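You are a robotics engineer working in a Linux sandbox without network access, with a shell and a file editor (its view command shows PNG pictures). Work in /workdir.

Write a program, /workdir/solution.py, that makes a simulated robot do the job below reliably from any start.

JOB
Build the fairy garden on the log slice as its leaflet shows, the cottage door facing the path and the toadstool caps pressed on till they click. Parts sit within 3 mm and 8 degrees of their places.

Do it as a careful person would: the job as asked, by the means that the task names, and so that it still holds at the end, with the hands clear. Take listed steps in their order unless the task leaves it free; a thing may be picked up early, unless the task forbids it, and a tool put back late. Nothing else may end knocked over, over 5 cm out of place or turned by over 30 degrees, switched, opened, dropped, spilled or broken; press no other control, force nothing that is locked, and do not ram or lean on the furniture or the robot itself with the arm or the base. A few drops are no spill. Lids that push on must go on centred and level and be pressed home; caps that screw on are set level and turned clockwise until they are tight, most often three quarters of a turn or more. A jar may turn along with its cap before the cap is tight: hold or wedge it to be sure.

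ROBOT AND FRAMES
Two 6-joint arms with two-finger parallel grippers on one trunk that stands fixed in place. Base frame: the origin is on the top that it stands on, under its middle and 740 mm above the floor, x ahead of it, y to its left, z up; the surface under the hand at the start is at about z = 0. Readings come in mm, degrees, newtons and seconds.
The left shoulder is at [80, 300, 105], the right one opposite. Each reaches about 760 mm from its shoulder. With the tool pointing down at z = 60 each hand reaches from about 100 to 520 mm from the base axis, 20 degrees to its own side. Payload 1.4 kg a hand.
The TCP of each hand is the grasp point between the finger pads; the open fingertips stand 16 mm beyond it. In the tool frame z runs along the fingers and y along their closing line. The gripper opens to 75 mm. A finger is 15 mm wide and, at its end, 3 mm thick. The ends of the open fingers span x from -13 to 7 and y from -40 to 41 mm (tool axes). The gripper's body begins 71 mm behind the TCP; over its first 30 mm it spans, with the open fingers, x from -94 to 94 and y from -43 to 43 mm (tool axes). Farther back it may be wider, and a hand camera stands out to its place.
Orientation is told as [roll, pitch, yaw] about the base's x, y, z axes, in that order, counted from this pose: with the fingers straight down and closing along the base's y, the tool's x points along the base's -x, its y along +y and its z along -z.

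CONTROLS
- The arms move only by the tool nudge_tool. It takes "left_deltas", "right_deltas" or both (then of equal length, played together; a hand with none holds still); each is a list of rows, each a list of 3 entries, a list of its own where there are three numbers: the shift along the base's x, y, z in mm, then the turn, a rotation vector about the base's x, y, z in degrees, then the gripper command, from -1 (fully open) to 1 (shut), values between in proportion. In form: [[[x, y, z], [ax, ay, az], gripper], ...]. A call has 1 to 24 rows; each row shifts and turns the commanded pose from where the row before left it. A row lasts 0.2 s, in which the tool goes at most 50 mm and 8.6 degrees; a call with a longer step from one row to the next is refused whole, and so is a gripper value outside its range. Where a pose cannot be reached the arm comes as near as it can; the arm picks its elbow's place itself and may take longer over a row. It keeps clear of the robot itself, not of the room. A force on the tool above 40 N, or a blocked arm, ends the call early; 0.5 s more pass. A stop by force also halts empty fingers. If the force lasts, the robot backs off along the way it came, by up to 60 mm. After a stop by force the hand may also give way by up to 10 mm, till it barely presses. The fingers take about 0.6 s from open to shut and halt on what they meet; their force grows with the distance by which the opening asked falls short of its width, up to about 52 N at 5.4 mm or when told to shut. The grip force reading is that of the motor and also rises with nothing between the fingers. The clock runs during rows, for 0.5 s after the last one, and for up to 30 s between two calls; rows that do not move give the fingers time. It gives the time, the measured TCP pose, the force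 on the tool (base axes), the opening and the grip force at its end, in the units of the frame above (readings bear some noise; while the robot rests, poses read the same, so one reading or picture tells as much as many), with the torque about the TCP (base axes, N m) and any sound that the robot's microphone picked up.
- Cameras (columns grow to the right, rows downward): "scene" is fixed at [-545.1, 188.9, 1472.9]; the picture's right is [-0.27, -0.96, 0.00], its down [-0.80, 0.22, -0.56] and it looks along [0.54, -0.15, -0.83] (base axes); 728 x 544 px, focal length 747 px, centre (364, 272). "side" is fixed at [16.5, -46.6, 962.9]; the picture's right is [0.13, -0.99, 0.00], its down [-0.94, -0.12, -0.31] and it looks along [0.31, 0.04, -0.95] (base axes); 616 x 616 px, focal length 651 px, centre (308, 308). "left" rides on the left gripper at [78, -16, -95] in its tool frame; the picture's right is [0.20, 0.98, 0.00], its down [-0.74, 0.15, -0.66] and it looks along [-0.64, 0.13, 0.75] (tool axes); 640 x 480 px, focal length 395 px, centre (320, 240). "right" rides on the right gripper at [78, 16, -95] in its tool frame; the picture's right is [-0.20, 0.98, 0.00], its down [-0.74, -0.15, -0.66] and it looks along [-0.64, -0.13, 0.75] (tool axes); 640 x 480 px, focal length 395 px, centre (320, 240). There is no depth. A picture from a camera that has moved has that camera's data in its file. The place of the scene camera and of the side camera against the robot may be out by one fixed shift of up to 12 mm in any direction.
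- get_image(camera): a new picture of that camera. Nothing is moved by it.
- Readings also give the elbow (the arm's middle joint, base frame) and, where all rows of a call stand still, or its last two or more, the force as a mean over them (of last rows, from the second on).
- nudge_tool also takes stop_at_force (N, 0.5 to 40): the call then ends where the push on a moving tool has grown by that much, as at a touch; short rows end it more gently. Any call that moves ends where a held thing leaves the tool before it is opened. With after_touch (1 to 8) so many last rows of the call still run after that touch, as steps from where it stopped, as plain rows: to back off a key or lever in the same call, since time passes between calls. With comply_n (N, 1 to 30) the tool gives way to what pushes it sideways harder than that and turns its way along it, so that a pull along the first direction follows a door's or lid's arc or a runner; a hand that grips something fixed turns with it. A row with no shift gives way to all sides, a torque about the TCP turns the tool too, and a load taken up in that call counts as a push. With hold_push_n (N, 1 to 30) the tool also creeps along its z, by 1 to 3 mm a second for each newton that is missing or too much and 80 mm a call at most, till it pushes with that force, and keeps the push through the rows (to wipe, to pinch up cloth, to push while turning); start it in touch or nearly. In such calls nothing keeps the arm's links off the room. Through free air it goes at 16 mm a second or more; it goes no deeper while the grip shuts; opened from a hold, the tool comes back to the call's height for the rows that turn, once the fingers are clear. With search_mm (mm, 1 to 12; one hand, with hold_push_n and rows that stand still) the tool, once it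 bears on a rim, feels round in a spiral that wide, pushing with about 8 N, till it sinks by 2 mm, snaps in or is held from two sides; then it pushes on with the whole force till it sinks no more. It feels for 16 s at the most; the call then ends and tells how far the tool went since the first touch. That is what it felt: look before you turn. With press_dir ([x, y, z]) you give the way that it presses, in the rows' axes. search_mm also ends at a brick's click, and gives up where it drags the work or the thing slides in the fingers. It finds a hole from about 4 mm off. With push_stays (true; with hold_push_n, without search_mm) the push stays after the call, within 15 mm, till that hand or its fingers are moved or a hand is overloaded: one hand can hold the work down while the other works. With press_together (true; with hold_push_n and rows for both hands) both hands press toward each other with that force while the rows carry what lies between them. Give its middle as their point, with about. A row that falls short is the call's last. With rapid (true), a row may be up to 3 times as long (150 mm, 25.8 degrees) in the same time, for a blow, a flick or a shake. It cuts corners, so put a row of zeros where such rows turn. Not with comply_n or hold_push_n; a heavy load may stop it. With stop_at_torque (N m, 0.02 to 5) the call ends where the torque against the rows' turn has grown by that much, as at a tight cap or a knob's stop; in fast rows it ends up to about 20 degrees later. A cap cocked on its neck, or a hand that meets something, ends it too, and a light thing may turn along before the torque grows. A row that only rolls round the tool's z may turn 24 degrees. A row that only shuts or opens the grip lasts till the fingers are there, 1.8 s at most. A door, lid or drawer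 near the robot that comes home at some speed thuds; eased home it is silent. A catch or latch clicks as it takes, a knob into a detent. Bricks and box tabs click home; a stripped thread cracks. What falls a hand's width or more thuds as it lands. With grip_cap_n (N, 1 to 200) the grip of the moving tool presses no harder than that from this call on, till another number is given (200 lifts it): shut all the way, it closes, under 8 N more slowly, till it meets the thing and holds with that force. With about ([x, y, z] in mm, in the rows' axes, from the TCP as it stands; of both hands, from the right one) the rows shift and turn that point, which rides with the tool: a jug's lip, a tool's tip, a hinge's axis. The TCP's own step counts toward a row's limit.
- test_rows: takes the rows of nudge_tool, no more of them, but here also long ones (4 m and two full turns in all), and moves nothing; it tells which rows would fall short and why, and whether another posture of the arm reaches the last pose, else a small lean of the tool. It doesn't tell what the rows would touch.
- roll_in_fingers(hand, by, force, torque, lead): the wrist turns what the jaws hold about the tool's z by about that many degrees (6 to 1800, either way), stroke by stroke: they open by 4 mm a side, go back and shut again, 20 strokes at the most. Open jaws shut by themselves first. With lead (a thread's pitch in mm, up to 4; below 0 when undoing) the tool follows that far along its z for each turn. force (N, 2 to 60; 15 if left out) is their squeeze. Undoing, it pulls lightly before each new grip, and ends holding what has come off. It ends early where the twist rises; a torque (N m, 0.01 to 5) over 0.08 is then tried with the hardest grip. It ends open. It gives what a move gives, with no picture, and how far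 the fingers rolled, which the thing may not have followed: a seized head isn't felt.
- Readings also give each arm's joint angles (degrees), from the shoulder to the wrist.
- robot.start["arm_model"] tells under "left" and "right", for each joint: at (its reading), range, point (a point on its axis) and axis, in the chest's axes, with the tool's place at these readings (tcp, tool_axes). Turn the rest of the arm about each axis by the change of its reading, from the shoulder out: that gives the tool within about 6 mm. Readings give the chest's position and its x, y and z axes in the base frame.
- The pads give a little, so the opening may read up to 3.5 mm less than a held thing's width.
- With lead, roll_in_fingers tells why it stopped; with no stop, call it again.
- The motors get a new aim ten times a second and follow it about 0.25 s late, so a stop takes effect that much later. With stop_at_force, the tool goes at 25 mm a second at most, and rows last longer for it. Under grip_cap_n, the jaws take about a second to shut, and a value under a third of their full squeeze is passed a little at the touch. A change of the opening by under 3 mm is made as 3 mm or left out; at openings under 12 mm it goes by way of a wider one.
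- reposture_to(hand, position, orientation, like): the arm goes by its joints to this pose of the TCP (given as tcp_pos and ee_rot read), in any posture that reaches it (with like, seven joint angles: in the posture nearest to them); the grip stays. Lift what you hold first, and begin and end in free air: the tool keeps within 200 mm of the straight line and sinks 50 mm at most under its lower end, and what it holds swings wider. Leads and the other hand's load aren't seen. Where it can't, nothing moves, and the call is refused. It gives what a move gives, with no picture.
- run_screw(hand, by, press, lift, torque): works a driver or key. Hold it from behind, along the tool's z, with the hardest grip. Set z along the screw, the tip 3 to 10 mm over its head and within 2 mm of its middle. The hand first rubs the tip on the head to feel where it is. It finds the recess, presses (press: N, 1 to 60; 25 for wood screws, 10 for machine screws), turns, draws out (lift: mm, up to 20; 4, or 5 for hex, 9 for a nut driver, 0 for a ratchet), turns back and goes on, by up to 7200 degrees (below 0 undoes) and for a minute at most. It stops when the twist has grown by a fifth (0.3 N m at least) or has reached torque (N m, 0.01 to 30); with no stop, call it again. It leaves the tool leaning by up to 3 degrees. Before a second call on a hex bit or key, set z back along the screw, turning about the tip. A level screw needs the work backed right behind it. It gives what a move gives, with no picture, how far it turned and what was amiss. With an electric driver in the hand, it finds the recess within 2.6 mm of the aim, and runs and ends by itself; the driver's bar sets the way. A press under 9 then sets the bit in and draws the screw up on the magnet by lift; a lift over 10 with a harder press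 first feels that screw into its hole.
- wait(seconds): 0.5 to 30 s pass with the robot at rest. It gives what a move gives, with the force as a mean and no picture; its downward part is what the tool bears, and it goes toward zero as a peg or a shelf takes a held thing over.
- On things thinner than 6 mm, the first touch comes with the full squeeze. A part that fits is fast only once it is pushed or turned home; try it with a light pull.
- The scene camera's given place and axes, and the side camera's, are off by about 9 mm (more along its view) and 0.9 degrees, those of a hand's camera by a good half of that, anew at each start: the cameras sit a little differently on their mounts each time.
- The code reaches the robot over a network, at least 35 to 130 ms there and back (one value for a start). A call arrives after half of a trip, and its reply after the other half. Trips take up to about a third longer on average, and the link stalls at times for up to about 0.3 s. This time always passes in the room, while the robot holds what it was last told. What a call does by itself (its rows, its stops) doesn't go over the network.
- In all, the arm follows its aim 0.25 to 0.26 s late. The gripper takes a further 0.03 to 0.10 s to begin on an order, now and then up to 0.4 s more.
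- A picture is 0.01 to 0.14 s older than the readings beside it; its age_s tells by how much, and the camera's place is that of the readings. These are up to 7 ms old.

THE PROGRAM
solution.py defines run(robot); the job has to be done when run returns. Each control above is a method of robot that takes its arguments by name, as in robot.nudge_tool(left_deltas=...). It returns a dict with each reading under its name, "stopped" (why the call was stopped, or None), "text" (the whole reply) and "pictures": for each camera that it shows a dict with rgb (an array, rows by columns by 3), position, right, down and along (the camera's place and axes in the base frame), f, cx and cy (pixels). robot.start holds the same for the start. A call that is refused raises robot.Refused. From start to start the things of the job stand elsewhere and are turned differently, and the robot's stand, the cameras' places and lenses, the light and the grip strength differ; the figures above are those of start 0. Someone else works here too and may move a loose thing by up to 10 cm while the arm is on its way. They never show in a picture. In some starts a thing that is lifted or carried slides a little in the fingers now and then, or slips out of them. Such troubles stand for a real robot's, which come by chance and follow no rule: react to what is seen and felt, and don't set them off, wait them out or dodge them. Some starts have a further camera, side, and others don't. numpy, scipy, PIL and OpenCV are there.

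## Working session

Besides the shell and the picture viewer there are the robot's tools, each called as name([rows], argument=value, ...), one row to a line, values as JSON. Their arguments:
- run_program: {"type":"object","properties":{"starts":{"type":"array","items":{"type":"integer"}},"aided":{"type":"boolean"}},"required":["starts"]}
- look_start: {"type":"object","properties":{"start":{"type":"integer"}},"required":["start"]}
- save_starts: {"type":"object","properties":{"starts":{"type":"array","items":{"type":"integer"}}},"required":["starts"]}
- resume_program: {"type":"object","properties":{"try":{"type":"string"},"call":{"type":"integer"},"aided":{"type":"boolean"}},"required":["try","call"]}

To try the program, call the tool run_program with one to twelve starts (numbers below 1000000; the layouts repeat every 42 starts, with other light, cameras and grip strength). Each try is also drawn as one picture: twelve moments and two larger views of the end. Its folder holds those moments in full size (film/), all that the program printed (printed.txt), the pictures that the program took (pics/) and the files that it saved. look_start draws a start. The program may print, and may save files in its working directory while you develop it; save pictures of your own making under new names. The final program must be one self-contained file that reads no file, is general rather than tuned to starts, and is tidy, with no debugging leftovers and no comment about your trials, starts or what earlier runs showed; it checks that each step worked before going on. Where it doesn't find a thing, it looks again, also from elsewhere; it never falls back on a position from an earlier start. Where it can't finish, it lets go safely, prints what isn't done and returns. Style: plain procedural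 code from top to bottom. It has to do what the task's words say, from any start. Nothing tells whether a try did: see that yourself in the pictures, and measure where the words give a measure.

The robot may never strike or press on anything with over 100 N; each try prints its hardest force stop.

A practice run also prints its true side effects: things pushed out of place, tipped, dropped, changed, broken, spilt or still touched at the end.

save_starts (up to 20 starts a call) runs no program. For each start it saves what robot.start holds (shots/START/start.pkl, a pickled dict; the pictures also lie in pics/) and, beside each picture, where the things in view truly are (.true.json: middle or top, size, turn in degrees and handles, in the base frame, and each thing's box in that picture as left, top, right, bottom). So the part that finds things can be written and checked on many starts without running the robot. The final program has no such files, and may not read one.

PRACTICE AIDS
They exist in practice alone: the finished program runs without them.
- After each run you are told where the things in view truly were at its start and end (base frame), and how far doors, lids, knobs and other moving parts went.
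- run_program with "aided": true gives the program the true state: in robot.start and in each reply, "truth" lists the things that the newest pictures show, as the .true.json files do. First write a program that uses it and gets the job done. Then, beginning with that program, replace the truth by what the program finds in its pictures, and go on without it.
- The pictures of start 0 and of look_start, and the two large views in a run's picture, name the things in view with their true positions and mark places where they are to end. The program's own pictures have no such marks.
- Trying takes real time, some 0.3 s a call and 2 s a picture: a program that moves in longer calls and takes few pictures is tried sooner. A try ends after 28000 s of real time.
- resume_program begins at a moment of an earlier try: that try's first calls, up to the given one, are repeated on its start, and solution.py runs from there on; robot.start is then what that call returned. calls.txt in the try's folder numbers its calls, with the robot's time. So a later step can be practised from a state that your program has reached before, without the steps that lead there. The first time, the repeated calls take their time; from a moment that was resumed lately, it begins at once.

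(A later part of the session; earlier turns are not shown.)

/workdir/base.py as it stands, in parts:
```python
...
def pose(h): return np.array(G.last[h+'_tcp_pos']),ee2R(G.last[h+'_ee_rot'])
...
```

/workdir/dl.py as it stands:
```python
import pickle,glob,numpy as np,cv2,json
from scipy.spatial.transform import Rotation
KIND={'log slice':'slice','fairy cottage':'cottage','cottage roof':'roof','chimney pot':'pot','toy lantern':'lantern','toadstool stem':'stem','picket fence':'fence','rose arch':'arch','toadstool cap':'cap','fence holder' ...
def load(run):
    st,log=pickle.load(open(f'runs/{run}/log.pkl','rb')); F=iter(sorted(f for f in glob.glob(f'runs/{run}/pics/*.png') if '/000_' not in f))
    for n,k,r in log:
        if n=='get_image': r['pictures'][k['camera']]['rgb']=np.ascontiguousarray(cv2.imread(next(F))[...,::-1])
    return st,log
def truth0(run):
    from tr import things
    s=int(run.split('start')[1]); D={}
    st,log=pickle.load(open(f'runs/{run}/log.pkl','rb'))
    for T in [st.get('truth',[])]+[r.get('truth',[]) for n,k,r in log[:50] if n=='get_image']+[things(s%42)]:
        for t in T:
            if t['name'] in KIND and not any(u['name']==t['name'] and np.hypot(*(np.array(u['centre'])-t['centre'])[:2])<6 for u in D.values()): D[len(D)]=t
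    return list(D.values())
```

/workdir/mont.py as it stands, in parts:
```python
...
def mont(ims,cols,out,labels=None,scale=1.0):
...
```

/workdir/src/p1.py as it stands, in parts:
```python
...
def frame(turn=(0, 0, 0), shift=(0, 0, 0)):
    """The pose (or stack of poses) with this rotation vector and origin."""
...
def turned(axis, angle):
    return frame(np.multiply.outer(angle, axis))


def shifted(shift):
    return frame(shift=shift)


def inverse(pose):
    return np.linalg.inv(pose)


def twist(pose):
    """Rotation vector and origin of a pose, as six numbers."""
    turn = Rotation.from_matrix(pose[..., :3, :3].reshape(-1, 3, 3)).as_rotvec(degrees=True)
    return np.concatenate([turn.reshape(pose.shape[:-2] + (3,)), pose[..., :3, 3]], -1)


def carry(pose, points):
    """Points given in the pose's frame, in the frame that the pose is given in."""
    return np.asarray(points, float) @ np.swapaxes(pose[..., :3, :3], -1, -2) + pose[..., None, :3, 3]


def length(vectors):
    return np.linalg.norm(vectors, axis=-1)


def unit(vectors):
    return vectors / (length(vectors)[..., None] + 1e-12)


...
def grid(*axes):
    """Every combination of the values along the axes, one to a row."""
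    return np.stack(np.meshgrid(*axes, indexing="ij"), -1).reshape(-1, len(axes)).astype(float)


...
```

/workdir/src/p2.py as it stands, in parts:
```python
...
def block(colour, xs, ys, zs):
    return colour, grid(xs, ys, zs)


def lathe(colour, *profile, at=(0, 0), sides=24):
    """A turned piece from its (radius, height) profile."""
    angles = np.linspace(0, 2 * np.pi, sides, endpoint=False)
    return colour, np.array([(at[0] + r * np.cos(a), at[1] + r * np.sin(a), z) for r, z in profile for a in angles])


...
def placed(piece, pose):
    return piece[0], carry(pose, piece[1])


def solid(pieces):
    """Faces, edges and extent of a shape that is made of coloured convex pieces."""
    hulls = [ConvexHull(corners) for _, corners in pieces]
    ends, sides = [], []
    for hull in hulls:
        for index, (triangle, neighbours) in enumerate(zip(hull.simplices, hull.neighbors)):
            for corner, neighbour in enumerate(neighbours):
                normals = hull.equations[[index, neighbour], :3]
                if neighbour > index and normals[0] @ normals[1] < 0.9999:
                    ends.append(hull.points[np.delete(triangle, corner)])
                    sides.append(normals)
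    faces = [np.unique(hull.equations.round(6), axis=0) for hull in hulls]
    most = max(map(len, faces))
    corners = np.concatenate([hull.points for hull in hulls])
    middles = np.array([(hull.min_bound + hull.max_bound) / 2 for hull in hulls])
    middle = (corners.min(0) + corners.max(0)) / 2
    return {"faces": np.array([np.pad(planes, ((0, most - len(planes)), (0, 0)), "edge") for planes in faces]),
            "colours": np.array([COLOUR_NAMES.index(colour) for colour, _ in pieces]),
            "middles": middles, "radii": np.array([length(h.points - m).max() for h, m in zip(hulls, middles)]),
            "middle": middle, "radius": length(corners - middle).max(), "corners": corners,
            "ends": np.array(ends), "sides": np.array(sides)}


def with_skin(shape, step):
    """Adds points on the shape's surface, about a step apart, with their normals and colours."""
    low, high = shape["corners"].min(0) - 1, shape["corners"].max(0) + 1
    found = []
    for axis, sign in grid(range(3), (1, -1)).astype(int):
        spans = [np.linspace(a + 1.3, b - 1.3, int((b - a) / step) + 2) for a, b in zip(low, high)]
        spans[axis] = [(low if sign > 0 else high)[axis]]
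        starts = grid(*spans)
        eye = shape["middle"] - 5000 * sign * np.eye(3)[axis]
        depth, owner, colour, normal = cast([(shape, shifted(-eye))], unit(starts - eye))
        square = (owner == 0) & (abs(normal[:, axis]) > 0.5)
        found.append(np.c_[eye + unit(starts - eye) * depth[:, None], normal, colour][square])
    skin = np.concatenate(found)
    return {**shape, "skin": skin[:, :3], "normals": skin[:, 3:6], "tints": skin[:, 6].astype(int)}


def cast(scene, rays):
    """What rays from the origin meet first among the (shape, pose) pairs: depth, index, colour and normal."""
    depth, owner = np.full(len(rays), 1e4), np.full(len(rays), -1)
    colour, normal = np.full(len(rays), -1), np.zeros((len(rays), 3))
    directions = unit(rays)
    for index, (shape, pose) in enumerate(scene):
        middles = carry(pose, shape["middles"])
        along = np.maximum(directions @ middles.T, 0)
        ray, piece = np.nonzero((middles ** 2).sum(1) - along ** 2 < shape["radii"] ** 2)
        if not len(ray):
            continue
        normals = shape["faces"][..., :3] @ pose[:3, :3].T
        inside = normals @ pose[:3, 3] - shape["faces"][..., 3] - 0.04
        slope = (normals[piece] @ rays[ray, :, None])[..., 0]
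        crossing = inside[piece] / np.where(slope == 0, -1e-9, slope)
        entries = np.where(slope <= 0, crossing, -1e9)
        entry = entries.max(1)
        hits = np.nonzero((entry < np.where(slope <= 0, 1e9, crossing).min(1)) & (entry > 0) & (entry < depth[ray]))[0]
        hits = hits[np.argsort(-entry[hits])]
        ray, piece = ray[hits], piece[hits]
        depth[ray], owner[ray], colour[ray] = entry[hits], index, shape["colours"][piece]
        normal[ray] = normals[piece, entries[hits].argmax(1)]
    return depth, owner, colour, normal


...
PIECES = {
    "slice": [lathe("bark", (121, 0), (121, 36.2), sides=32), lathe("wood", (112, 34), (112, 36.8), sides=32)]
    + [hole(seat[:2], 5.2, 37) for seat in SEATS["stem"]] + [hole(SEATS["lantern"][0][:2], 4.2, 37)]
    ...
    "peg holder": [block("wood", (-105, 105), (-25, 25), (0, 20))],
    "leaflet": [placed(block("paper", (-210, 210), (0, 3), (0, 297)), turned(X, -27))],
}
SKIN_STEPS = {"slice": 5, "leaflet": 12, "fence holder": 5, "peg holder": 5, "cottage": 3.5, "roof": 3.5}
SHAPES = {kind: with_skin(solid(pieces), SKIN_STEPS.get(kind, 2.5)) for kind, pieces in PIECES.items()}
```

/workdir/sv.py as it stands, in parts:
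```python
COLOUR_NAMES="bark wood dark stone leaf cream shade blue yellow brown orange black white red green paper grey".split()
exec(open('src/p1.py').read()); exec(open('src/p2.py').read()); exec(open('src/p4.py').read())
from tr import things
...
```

View /workdir/v/a.png

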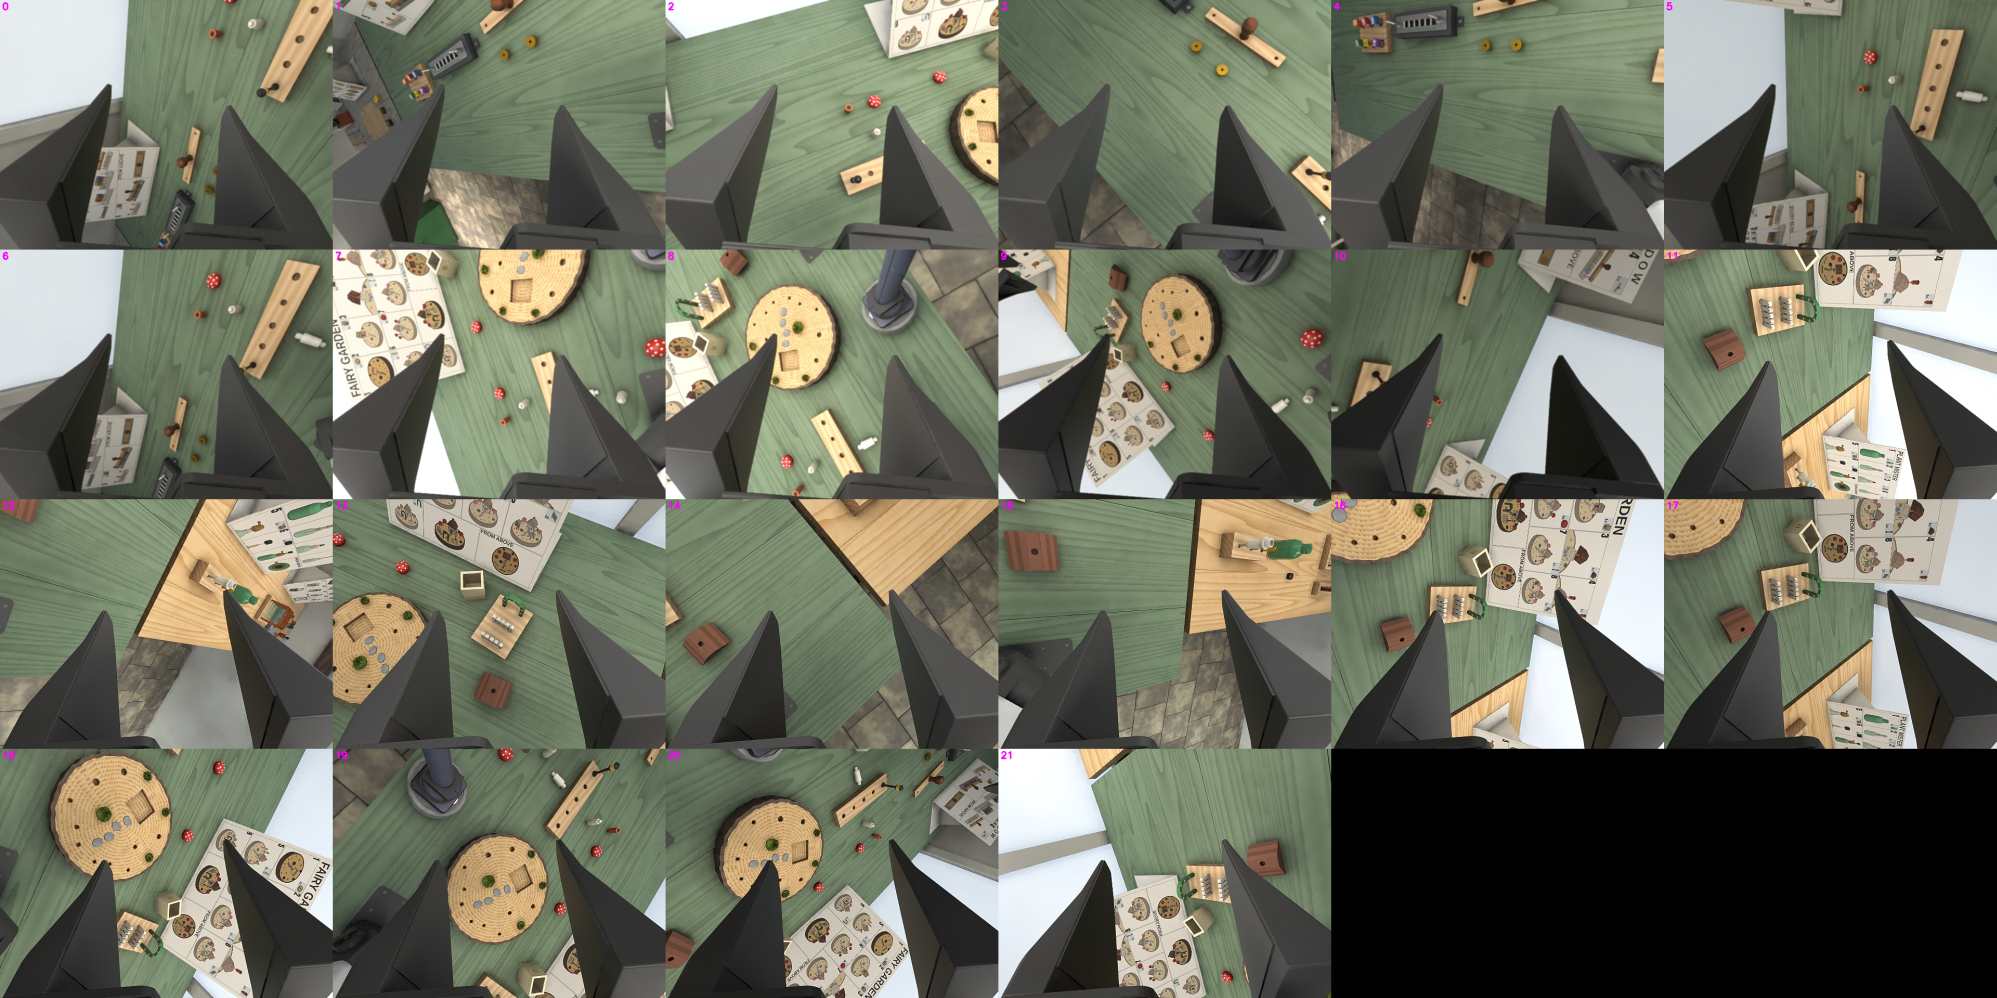

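```bash
cd /workdir; python - <<'E'
s=open('src/p2.py').read()
s=s.replace('''    hulls = [ConvexHull(corners) for _, corners in pieces]
    ends, sides = [], []
    for hull in hulls:
''','''    hulls = [ConvexHull(corners) for _, corners in pieces]
    ends, sides = [], []
    for hull in (hull for hull, (colour, _) in zip(hulls, pieces) if colour not in RAGGED):
''')
a=s.index('def with_skin'); b=s.index('def cast(')
s=s[:a]+'''def with_skin(shape, step):
    """Adds points on the shape's surface, about a step apart."""
    low, high = shape["corners"].min(0), shape["corners"].max(0)
    skin = []
    for axis, sign in grid(range(3), (1, -1)).astype(int):
        spans = [np.linspace(a + 0.3, b - 0.3, int((b - a) / step) + 2) for a, b in zip(low, high)]
        spans[axis] = [(low if sign > 0 else high)[axis]]
        eye = shape["middle"] - 5000 * sign * np.eye(3)[axis]
        rays = unit(grid(*spans) - eye)
        depth, owner, _, normal = cast([(shape, shifted(-eye))], rays)
        skin.append((eye + rays * depth[:, None])[(owner == 0) & (abs(normal[:, axis]) > 0.5)])
    return {**shape, "skin": np.concatenate(skin)}


'''+s[b:]
s=s.replace('lathe("wood", (112, 34), (112, 36.8), sides=32)','lathe("rings", (112, 34), (112, 36.8), sides=32)')
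s=s.replace('''    "leaflet": [placed(block("paper", (-210, 210), (0, 3), (0, 297)), turned(X, -27))],
''','').replace('"leaflet": 12, ','')
s=s.replace('''"middle": middle, "radius"''','''"pieces": [hull.points[hull.vertices] for hull in hulls], "middle": middle, "radius"''')
open('src/p2.py','w').write(s)
E
cat > src/p1b.py <<'E'


# ---------------------------------------------------------------- colours

# Means and spreads of log(red / green), log(blue / green) and log brightness, counted from the table's own.
COLOURS = {
    "table": (0, 0, -0.1, 0.05, 0.07, 0.45), "grey": (0.13, 0.2, -0.9, 0.06, 0.09, 0.5),
    "white": (0.15, 0.13, 0.25, 0.05, 0.08, 0.4), "stone": (0.14, 0.17, 0.2, 0.06, 0.08, 0.25),
    "wood": (0.36, -0.1, 0.2, 0.1, 0.1, 0.45), "rings": (0.33, -0.15, 0.35, 0.08, 0.1, 0.25),
    "bark": (0.33, 0.08, -0.8, 0.12, 0.1, 0.5), "dark": (0.45, -0.15, -0.8, 0.2, 0.2, 0.5),
    "leaf": (0.05, -0.6, -0.9, 0.15, 0.25, 0.5), "cream": (0.22, -0.05, 0.1, 0.06, 0.1, 0.5),
    "shade": (0.27, -0.15, -0.9, 0.1, 0.15, 0.6), "blue": (-0.3, 0.6, -0.4, 0.25, 0.2, 0.5),
    "yellow": (0.28, -0.5, -0.1, 0.1, 0.22, 0.5), "brown": (0.5, 0, -0.5, 0.1, 0.1, 0.4),
    "orange": (0.72, -0.2, -0.3, 0.15, 0.15, 0.4), "red": (1.05, 0.05, -0.45, 0.35, 0.12, 0.45),
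    "black": (0.12, 0.15, -1.3, 0.12, 0.15, 0.45), "green": (-0.35, -0.22, -0.5, 0.16, 0.16, 0.45),
}
COLOUR_NAMES = list(COLOURS)
RAGGED = ("bark", "rings", "leaf")
BIN_LOW, BIN_STEP, BIN_COUNTS = np.array([-0.8, -1.1, -2.4]), np.array([0.04, 0.04, 0.2]), np.array([60, 50, 20])


def likeness_table():
    """For each bin of colour space and each colour, from -1 (unlike) to 1 (as like as any other colour)."""
    values = np.array(list(COLOURS.values()))
    bins = BIN_LOW + BIN_STEP * (grid(*map(range, BIN_COUNTS)) + 0.5)
    unlikeness = (((bins[:, None] - values[:, :3]) / values[:, 3:]) ** 2).sum(-1) / 2
    excess = unlikeness - np.minimum(unlikeness.min(1, keepdims=True), 4)
    return np.vstack([np.clip(2 - excess / 1.5, -1, 1), np.zeros(len(values))]).astype(np.float32)


LIKENESS = likeness_table()
HIDDEN = len(LIKENESS) - 1


def colour_bins(smooth):
    """Each pixel's bin of colour space. The green table stands in for a grey card."""
    logs = np.log(smooth + 6.0, dtype=np.float32)
    features = logs @ np.float32([[1, 0, 1 / 3], [-1, -1, 1 / 3], [0, 1, 1 / 3]])
    few = features[::5, ::5].reshape(-1, 3)
    table = few[(abs(few[:, :2] + 0.25) < 0.2).all(1) & (few[:, :2].sum(1) < -0.25) & (few[:, 2] > 3.6)]
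    table = np.median(np.vstack([table, np.tile((-0.13, -0.21, 4.7), (150, 1))]), 0)
    steps = np.clip((features - np.float32(table + BIN_LOW)) / np.float32(BIN_STEP), 0, BIN_COUNTS - 1).astype(np.uint16)
    return steps @ np.uint16([BIN_COUNTS[1] * BIN_COUNTS[2], BIN_COUNTS[2], 1])
E
cat > src/p3.py <<'E'


# ---------------------------------------------------------------- fitting a shape to a picture

def project(view, points):
    """Pixels of points that are given in the camera's frame."""
    return points[..., :2] / np.maximum(points[..., 2:], 1) * view["focal"] + view["centre"]


def rays_through(view, pixels):
    return np.concatenate([(pixels - view["centre"]) / view["focal"], np.ones(pixels.shape[:-1] + (1,))], -1)


def bins_at(view, pixels):
    """The colour bins at these pixels. The picture's border counts as hidden, and so does all beyond it."""
    columns, rows = np.moveaxis(np.clip(pixels + 0.5, 0, 2 * view["centre"]).astype(int), -1, 0)
    return view["bins"][rows, columns]


def paint(view, mask, pieces, pose):
    """Marks in the mask where convex pieces show, at this pose in the camera's frame."""
    for corners in pieces:
        points = carry(pose, corners)
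        if points[:, 2].min() > 10:
            cv2.fillConvexPoly(mask, cv2.convexHull(project(view, points).round().astype(np.int32)), 1)


def match_colours(view, shape, pose, others, reach):
    """Slides the shape across the picture, by up to reach mm, to where the colours bear it out best.

    Poses are in the camera's frame. Gives the score (1 at best, 0 for nothing there), the share of the shape that
    is in sight, and the pose."""
    corners = project(view, carry(pose, shape["corners"]))
    step = max(1, np.sqrt(np.ptp(corners, axis=0).prod()) / np.clip(shape["radius"] / 3, 18, 40))
    spans = [np.arange(values.min() - 2 * step, values.max() + 3 * step, step) for values in corners.T]
    pixels = grid(*spans)
    rays = rays_through(view, pixels)
    depth, owner, colour, _ = cast([(shape, pose)], rays)
    other_depth, _, other_colour, _ = cast(others, rays)
    counts = np.bincount(colour[owner == 0], minlength=1)
    inside = (owner == 0) & (depth < other_depth)
    around = cv2.dilate(np.uint8(inside).reshape(len(spans[0]), -1), np.ones((5, 5))).ravel() > 0
    around &= (owner < 0) & (other_colour != counts.argmax())
    if inside.sum() < 5:
        return 0, 0, pose
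    weights = np.append(counts[colour[inside]] ** -0.5 / np.sqrt(counts).sum(),
                        np.full(around.sum(), -inside.sum() / counts.sum() / (around.sum() + 1))) / 2
    colours = np.append(colour[inside], np.full(around.sum(), counts.argmax()))
    pixels = np.concatenate([pixels[inside], pixels[around]])
    scale = carry(pose, [shape["middle"]])[0, 2] / view["focal"]
    slide, span = np.zeros(2), reach / scale
    while True:
        slides = slide + grid(range(-4, 5), range(-4, 5)) * span / 4
        bins = bins_at(view, pixels + slides[:, None])
        scores = LIKENESS[bins, colours] @ weights
        best = np.argmax(scores - 0.04 * (length(slides) * scale / reach) ** 2)
        slide, span = slides[best], span / 4
        if span < max(1.2, step / 2):
            return scores[best], (bins[best] != HIDDEN) @ abs(weights), shifted((*slide * scale, 0)) @ pose


def visible_edges(view, shape, pose, others):
    """Points on the edges that the shape shows: in the camera's frame, as pixels, the ways across, the colours."""
    facing = (shape["sides"] @ (inverse(pose)[:3, 3] - shape["ends"][:, 0])[..., None])[..., 0] > 0
    sharp = (shape["sides"][:, 0] * shape["sides"][:, 1]).sum(1) < 0.8
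    ends = carry(pose, shape["ends"][(facing.sum(1) == 1) | (facing.all(1) & sharp)])
    runs = np.diff(project(view, ends), axis=1)[:, 0]
    reached = np.append(0, np.cumsum(np.minimum(length(runs), 600)))
    stations = np.arange(1, reached[-1], max(2, reached[-1] / 700))
    on = np.searchsorted(reached, stations) - 1
    points = ends[on, 0] + ((stations - reached[on]) / np.diff(reached)[on])[:, None] * (ends[on, 1] - ends[on, 0])
    pixels, across = project(view, points), unit(runs[on]) @ np.array([[0, 1], [-1, 0]])
    rays = rays_through(view, pixels + np.array([0, -1.2, 1.2])[:, None, None] * across)
    depth, owner, colour, normal = (found.reshape((3, len(points)) + found.shape[1:])
                                    for found in cast([(shape, pose)] + others, rays.reshape(-1, 3)))
    hidden = (depth[0] < points[:, 2] - 0.5) | ((owner[1:] > 0) & (depth[1:] < points[:, 2] - 3)).any(0)
    hidden |= (bins_at(view, pixels + np.array([-3, 3])[:, None, None] * across) == HIDDEN).any(0)
    marked = (colour[1] != colour[2]) | (abs(depth[1] - depth[2]) > 6) | ((normal[1] * normal[2]).sum(1) < 0.7)
    keep = ~hidden & marked & (owner[1:] == 0).any(0) & (points[:, 2] > 15)
    return points[keep], pixels[keep], across[keep], colour[1:, keep]


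def find_edges(view, pixels, across, colours, radius):
    """How many pixels across each expected edge lies in the picture, and how clear it is there, from 0 to 1."""
    offsets = np.arange(-round(radius) - 2, round(radius) + 2.1, 0.5)
    places = pixels[:, None] + across[:, None] * offsets[:, None]
    levels = cv2.remap(view["smooth"], np.float32(places), None, cv2.INTER_LINEAR, None, cv2.BORDER_REPLICATE) * 1.0
    change = length(levels[:, 4:] - levels[:, :-4])
    contrast = (change / (levels[:, 4:] + levels[:, :-4] + 40).mean(-1))[:, 1:-1]
    bins = bins_at(view, places)
    agreement = (bins[:, :-6] != HIDDEN) * (bins[:, 6:] != HIDDEN) * 1.0
    for side, colour in zip((bins[:, :-6], bins[:, 6:]), colours[..., None]):
        agreement *= np.where(colour < 0, 1, 0.7 + 0.3 * LIKENESS[side, colour])
    peaks = (change[:, 1:-1] >= change[:, 2:]) & (change[:, 1:-1] >= change[:, :-2])
    scores = peaks * np.minimum(contrast, 0.5) * agreement * np.exp(-0.85 * (offsets[3:-3] / radius) ** 2)
    row, best = np.arange(len(pixels)), scores.argmax(1)
    before, at, after = (change[row, best + shift] for shift in range(3))
    fine = 0.25 * np.clip((before - after) / (before - 2 * at + after - 1e-9), -1, 1)
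    return offsets[best + 3] + fine, (scores[row, best] > 0) * np.minimum(contrast[row, best] / 0.15, 1) ** 2


def fit_edges(view, shape, pose, others, pivot, covariance, start, reach):
    """Fits the shape to the picture's edges, searching from start on and up to reach pixels across.

    The shape is expected at pose, give or take a turn and a shift with this covariance in the pivot's frame."""
    change = twist(inverse(pivot) @ start @ inverse(pose) @ pivot)
    stiffness = np.linalg.inv(covariance)
    fit = {"pose": start, "edges": 0, "count": 0}
    for radius in np.geomspace(reach, 1.8, 5):
        points, pixels, across, colours = visible_edges(view, shape, fit["pose"], others)
        if len(points) < 8:
            return {**fit, "edges": 0}
        offsets, clearness = find_edges(view, pixels, across, colours, radius)
        slopes = np.c_[across, -(across * points[:, :2]).sum(1) / points[:, 2]] * view["focal"] / points[:, 2:]
        levers = carry(inverse(pivot), points) - change[3:]
        jacobian = np.c_[np.radians(np.cross(levers, slopes @ pivot[:3, :3])), slopes @ pivot[:3, :3]]
        step = np.zeros(6)
        for _ in range(3):
            weighted = jacobian.T * clearness / (1 + (3 * (offsets - jacobian @ step) / radius) ** 2)
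            step = np.linalg.solve(weighted @ jacobian + stiffness, weighted @ offsets - stiffness @ change)
        change, offsets = change + step, offsets - jacobian @ step
        fit = {"pose": pivot @ frame(change[:3], change[3:]) @ inverse(pivot) @ pose, "count": len(points),
               "pivot": pivot @ shifted(change[3:]), "information": weighted @ jacobian, "pull": weighted @ offsets,
               "edges": np.mean(np.sqrt(clearness) / (1 + (offsets / 0.9) ** 4)), "change": change}
    return fit
E
cat > t.py <<'E'
import time
t=time.time()
for f in('p1','p1b','p2','p3','p4'): exec(open(f'src/{f}.py').read())
print(time.time()-t,{k:(len(s['skin']),s['faces'].shape,len(s['ends'])) for k,s in SHAPES.items()})
from dl import *; from mont import mont
for run in('011_start19','011_start0','011_start24'):
    st,log=load(run); ims=[r['pictures'][k['camera']]['rgb'] for n,k,r in log if n=='get_image']; T=[]
    for im in ims:
        f=np.log(im[::5,::5].reshape(-1,3)+6.)@np.float32([[1,0,1/3],[-1,-1,1/3],[0,1,1/3]]); g=(abs(f[:,:2]+.25)<.2).all(1)&(f[:,:2].sum(1)<-.25)&(f[:,2]>3.6); T.append(np.median(f[g],0))
    T=np.array(T); print(T[:11].mean(0).round(2),T[:11].std(0).round(3),T[11:].mean(0).round(2),T[11:].std(0).round(3))
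st,log=load('011_start19'); ims=[r['pictures'][k['camera']]['rgb'] for n,k,r in log if n=='get_image']; O=[]
for i in(8,13):
    t=time.time(); b=colour_bins(cv2.GaussianBlur(ims[i],(0,0),.6)); print(time.time()-t); L=lambda c:((LIKENESS[b,COLOUR_NAMES.index(c)]+1)*127).astype('u1')
    O+=[ims[i],np.dstack([L('rings'),L('table'),L('stone')]),np.dstack([L('red'),L('green'),L('white')]),np.dstack([L('brown'),L('cream'),L('grey')])]
mont(O,4,'v/a.png',scale=.75)
E
python t.py
```

```text
0.7226860523223877 {'slice': (5162, (20, 34, 4), 564), 'cottage': (1458, (7, 11, 4), 99), 'roof': (1374, (3, 18, 4), 78), 'pot': (368, (4, 50, 4), 336), 'stem': (444, (3, 50, 4), 312), 'cap': (524, (1, 194, 4), 416), 'lantern': (480, (6, 50, 4), 504), 'fence': (868, (9, 26, 4), 219), 'arch': (1068, (10, 26, 4), 216), 'fence holder': (1592, (1, 6, 4), 12), 'peg holder': (1728, (1, 6, 4), 12)}
[-0.12 -0.22  4.77] [0.007 0.004 0.136] [-0.13 -0.22  4.77] [0.002 0.003 0.065]
[-0.08 -0.24  4.71] [0.004 0.005 0.113] [-0.11 -0.21  4.98] [0.003 0.007 0.11 ]
[-0.12 -0.21  4.75] [0.001 0.002 0.094] [-0.16 -0.17  4.55] [0.002 0.001 0.049]
0.009513616561889648
0.008986234664916992
```

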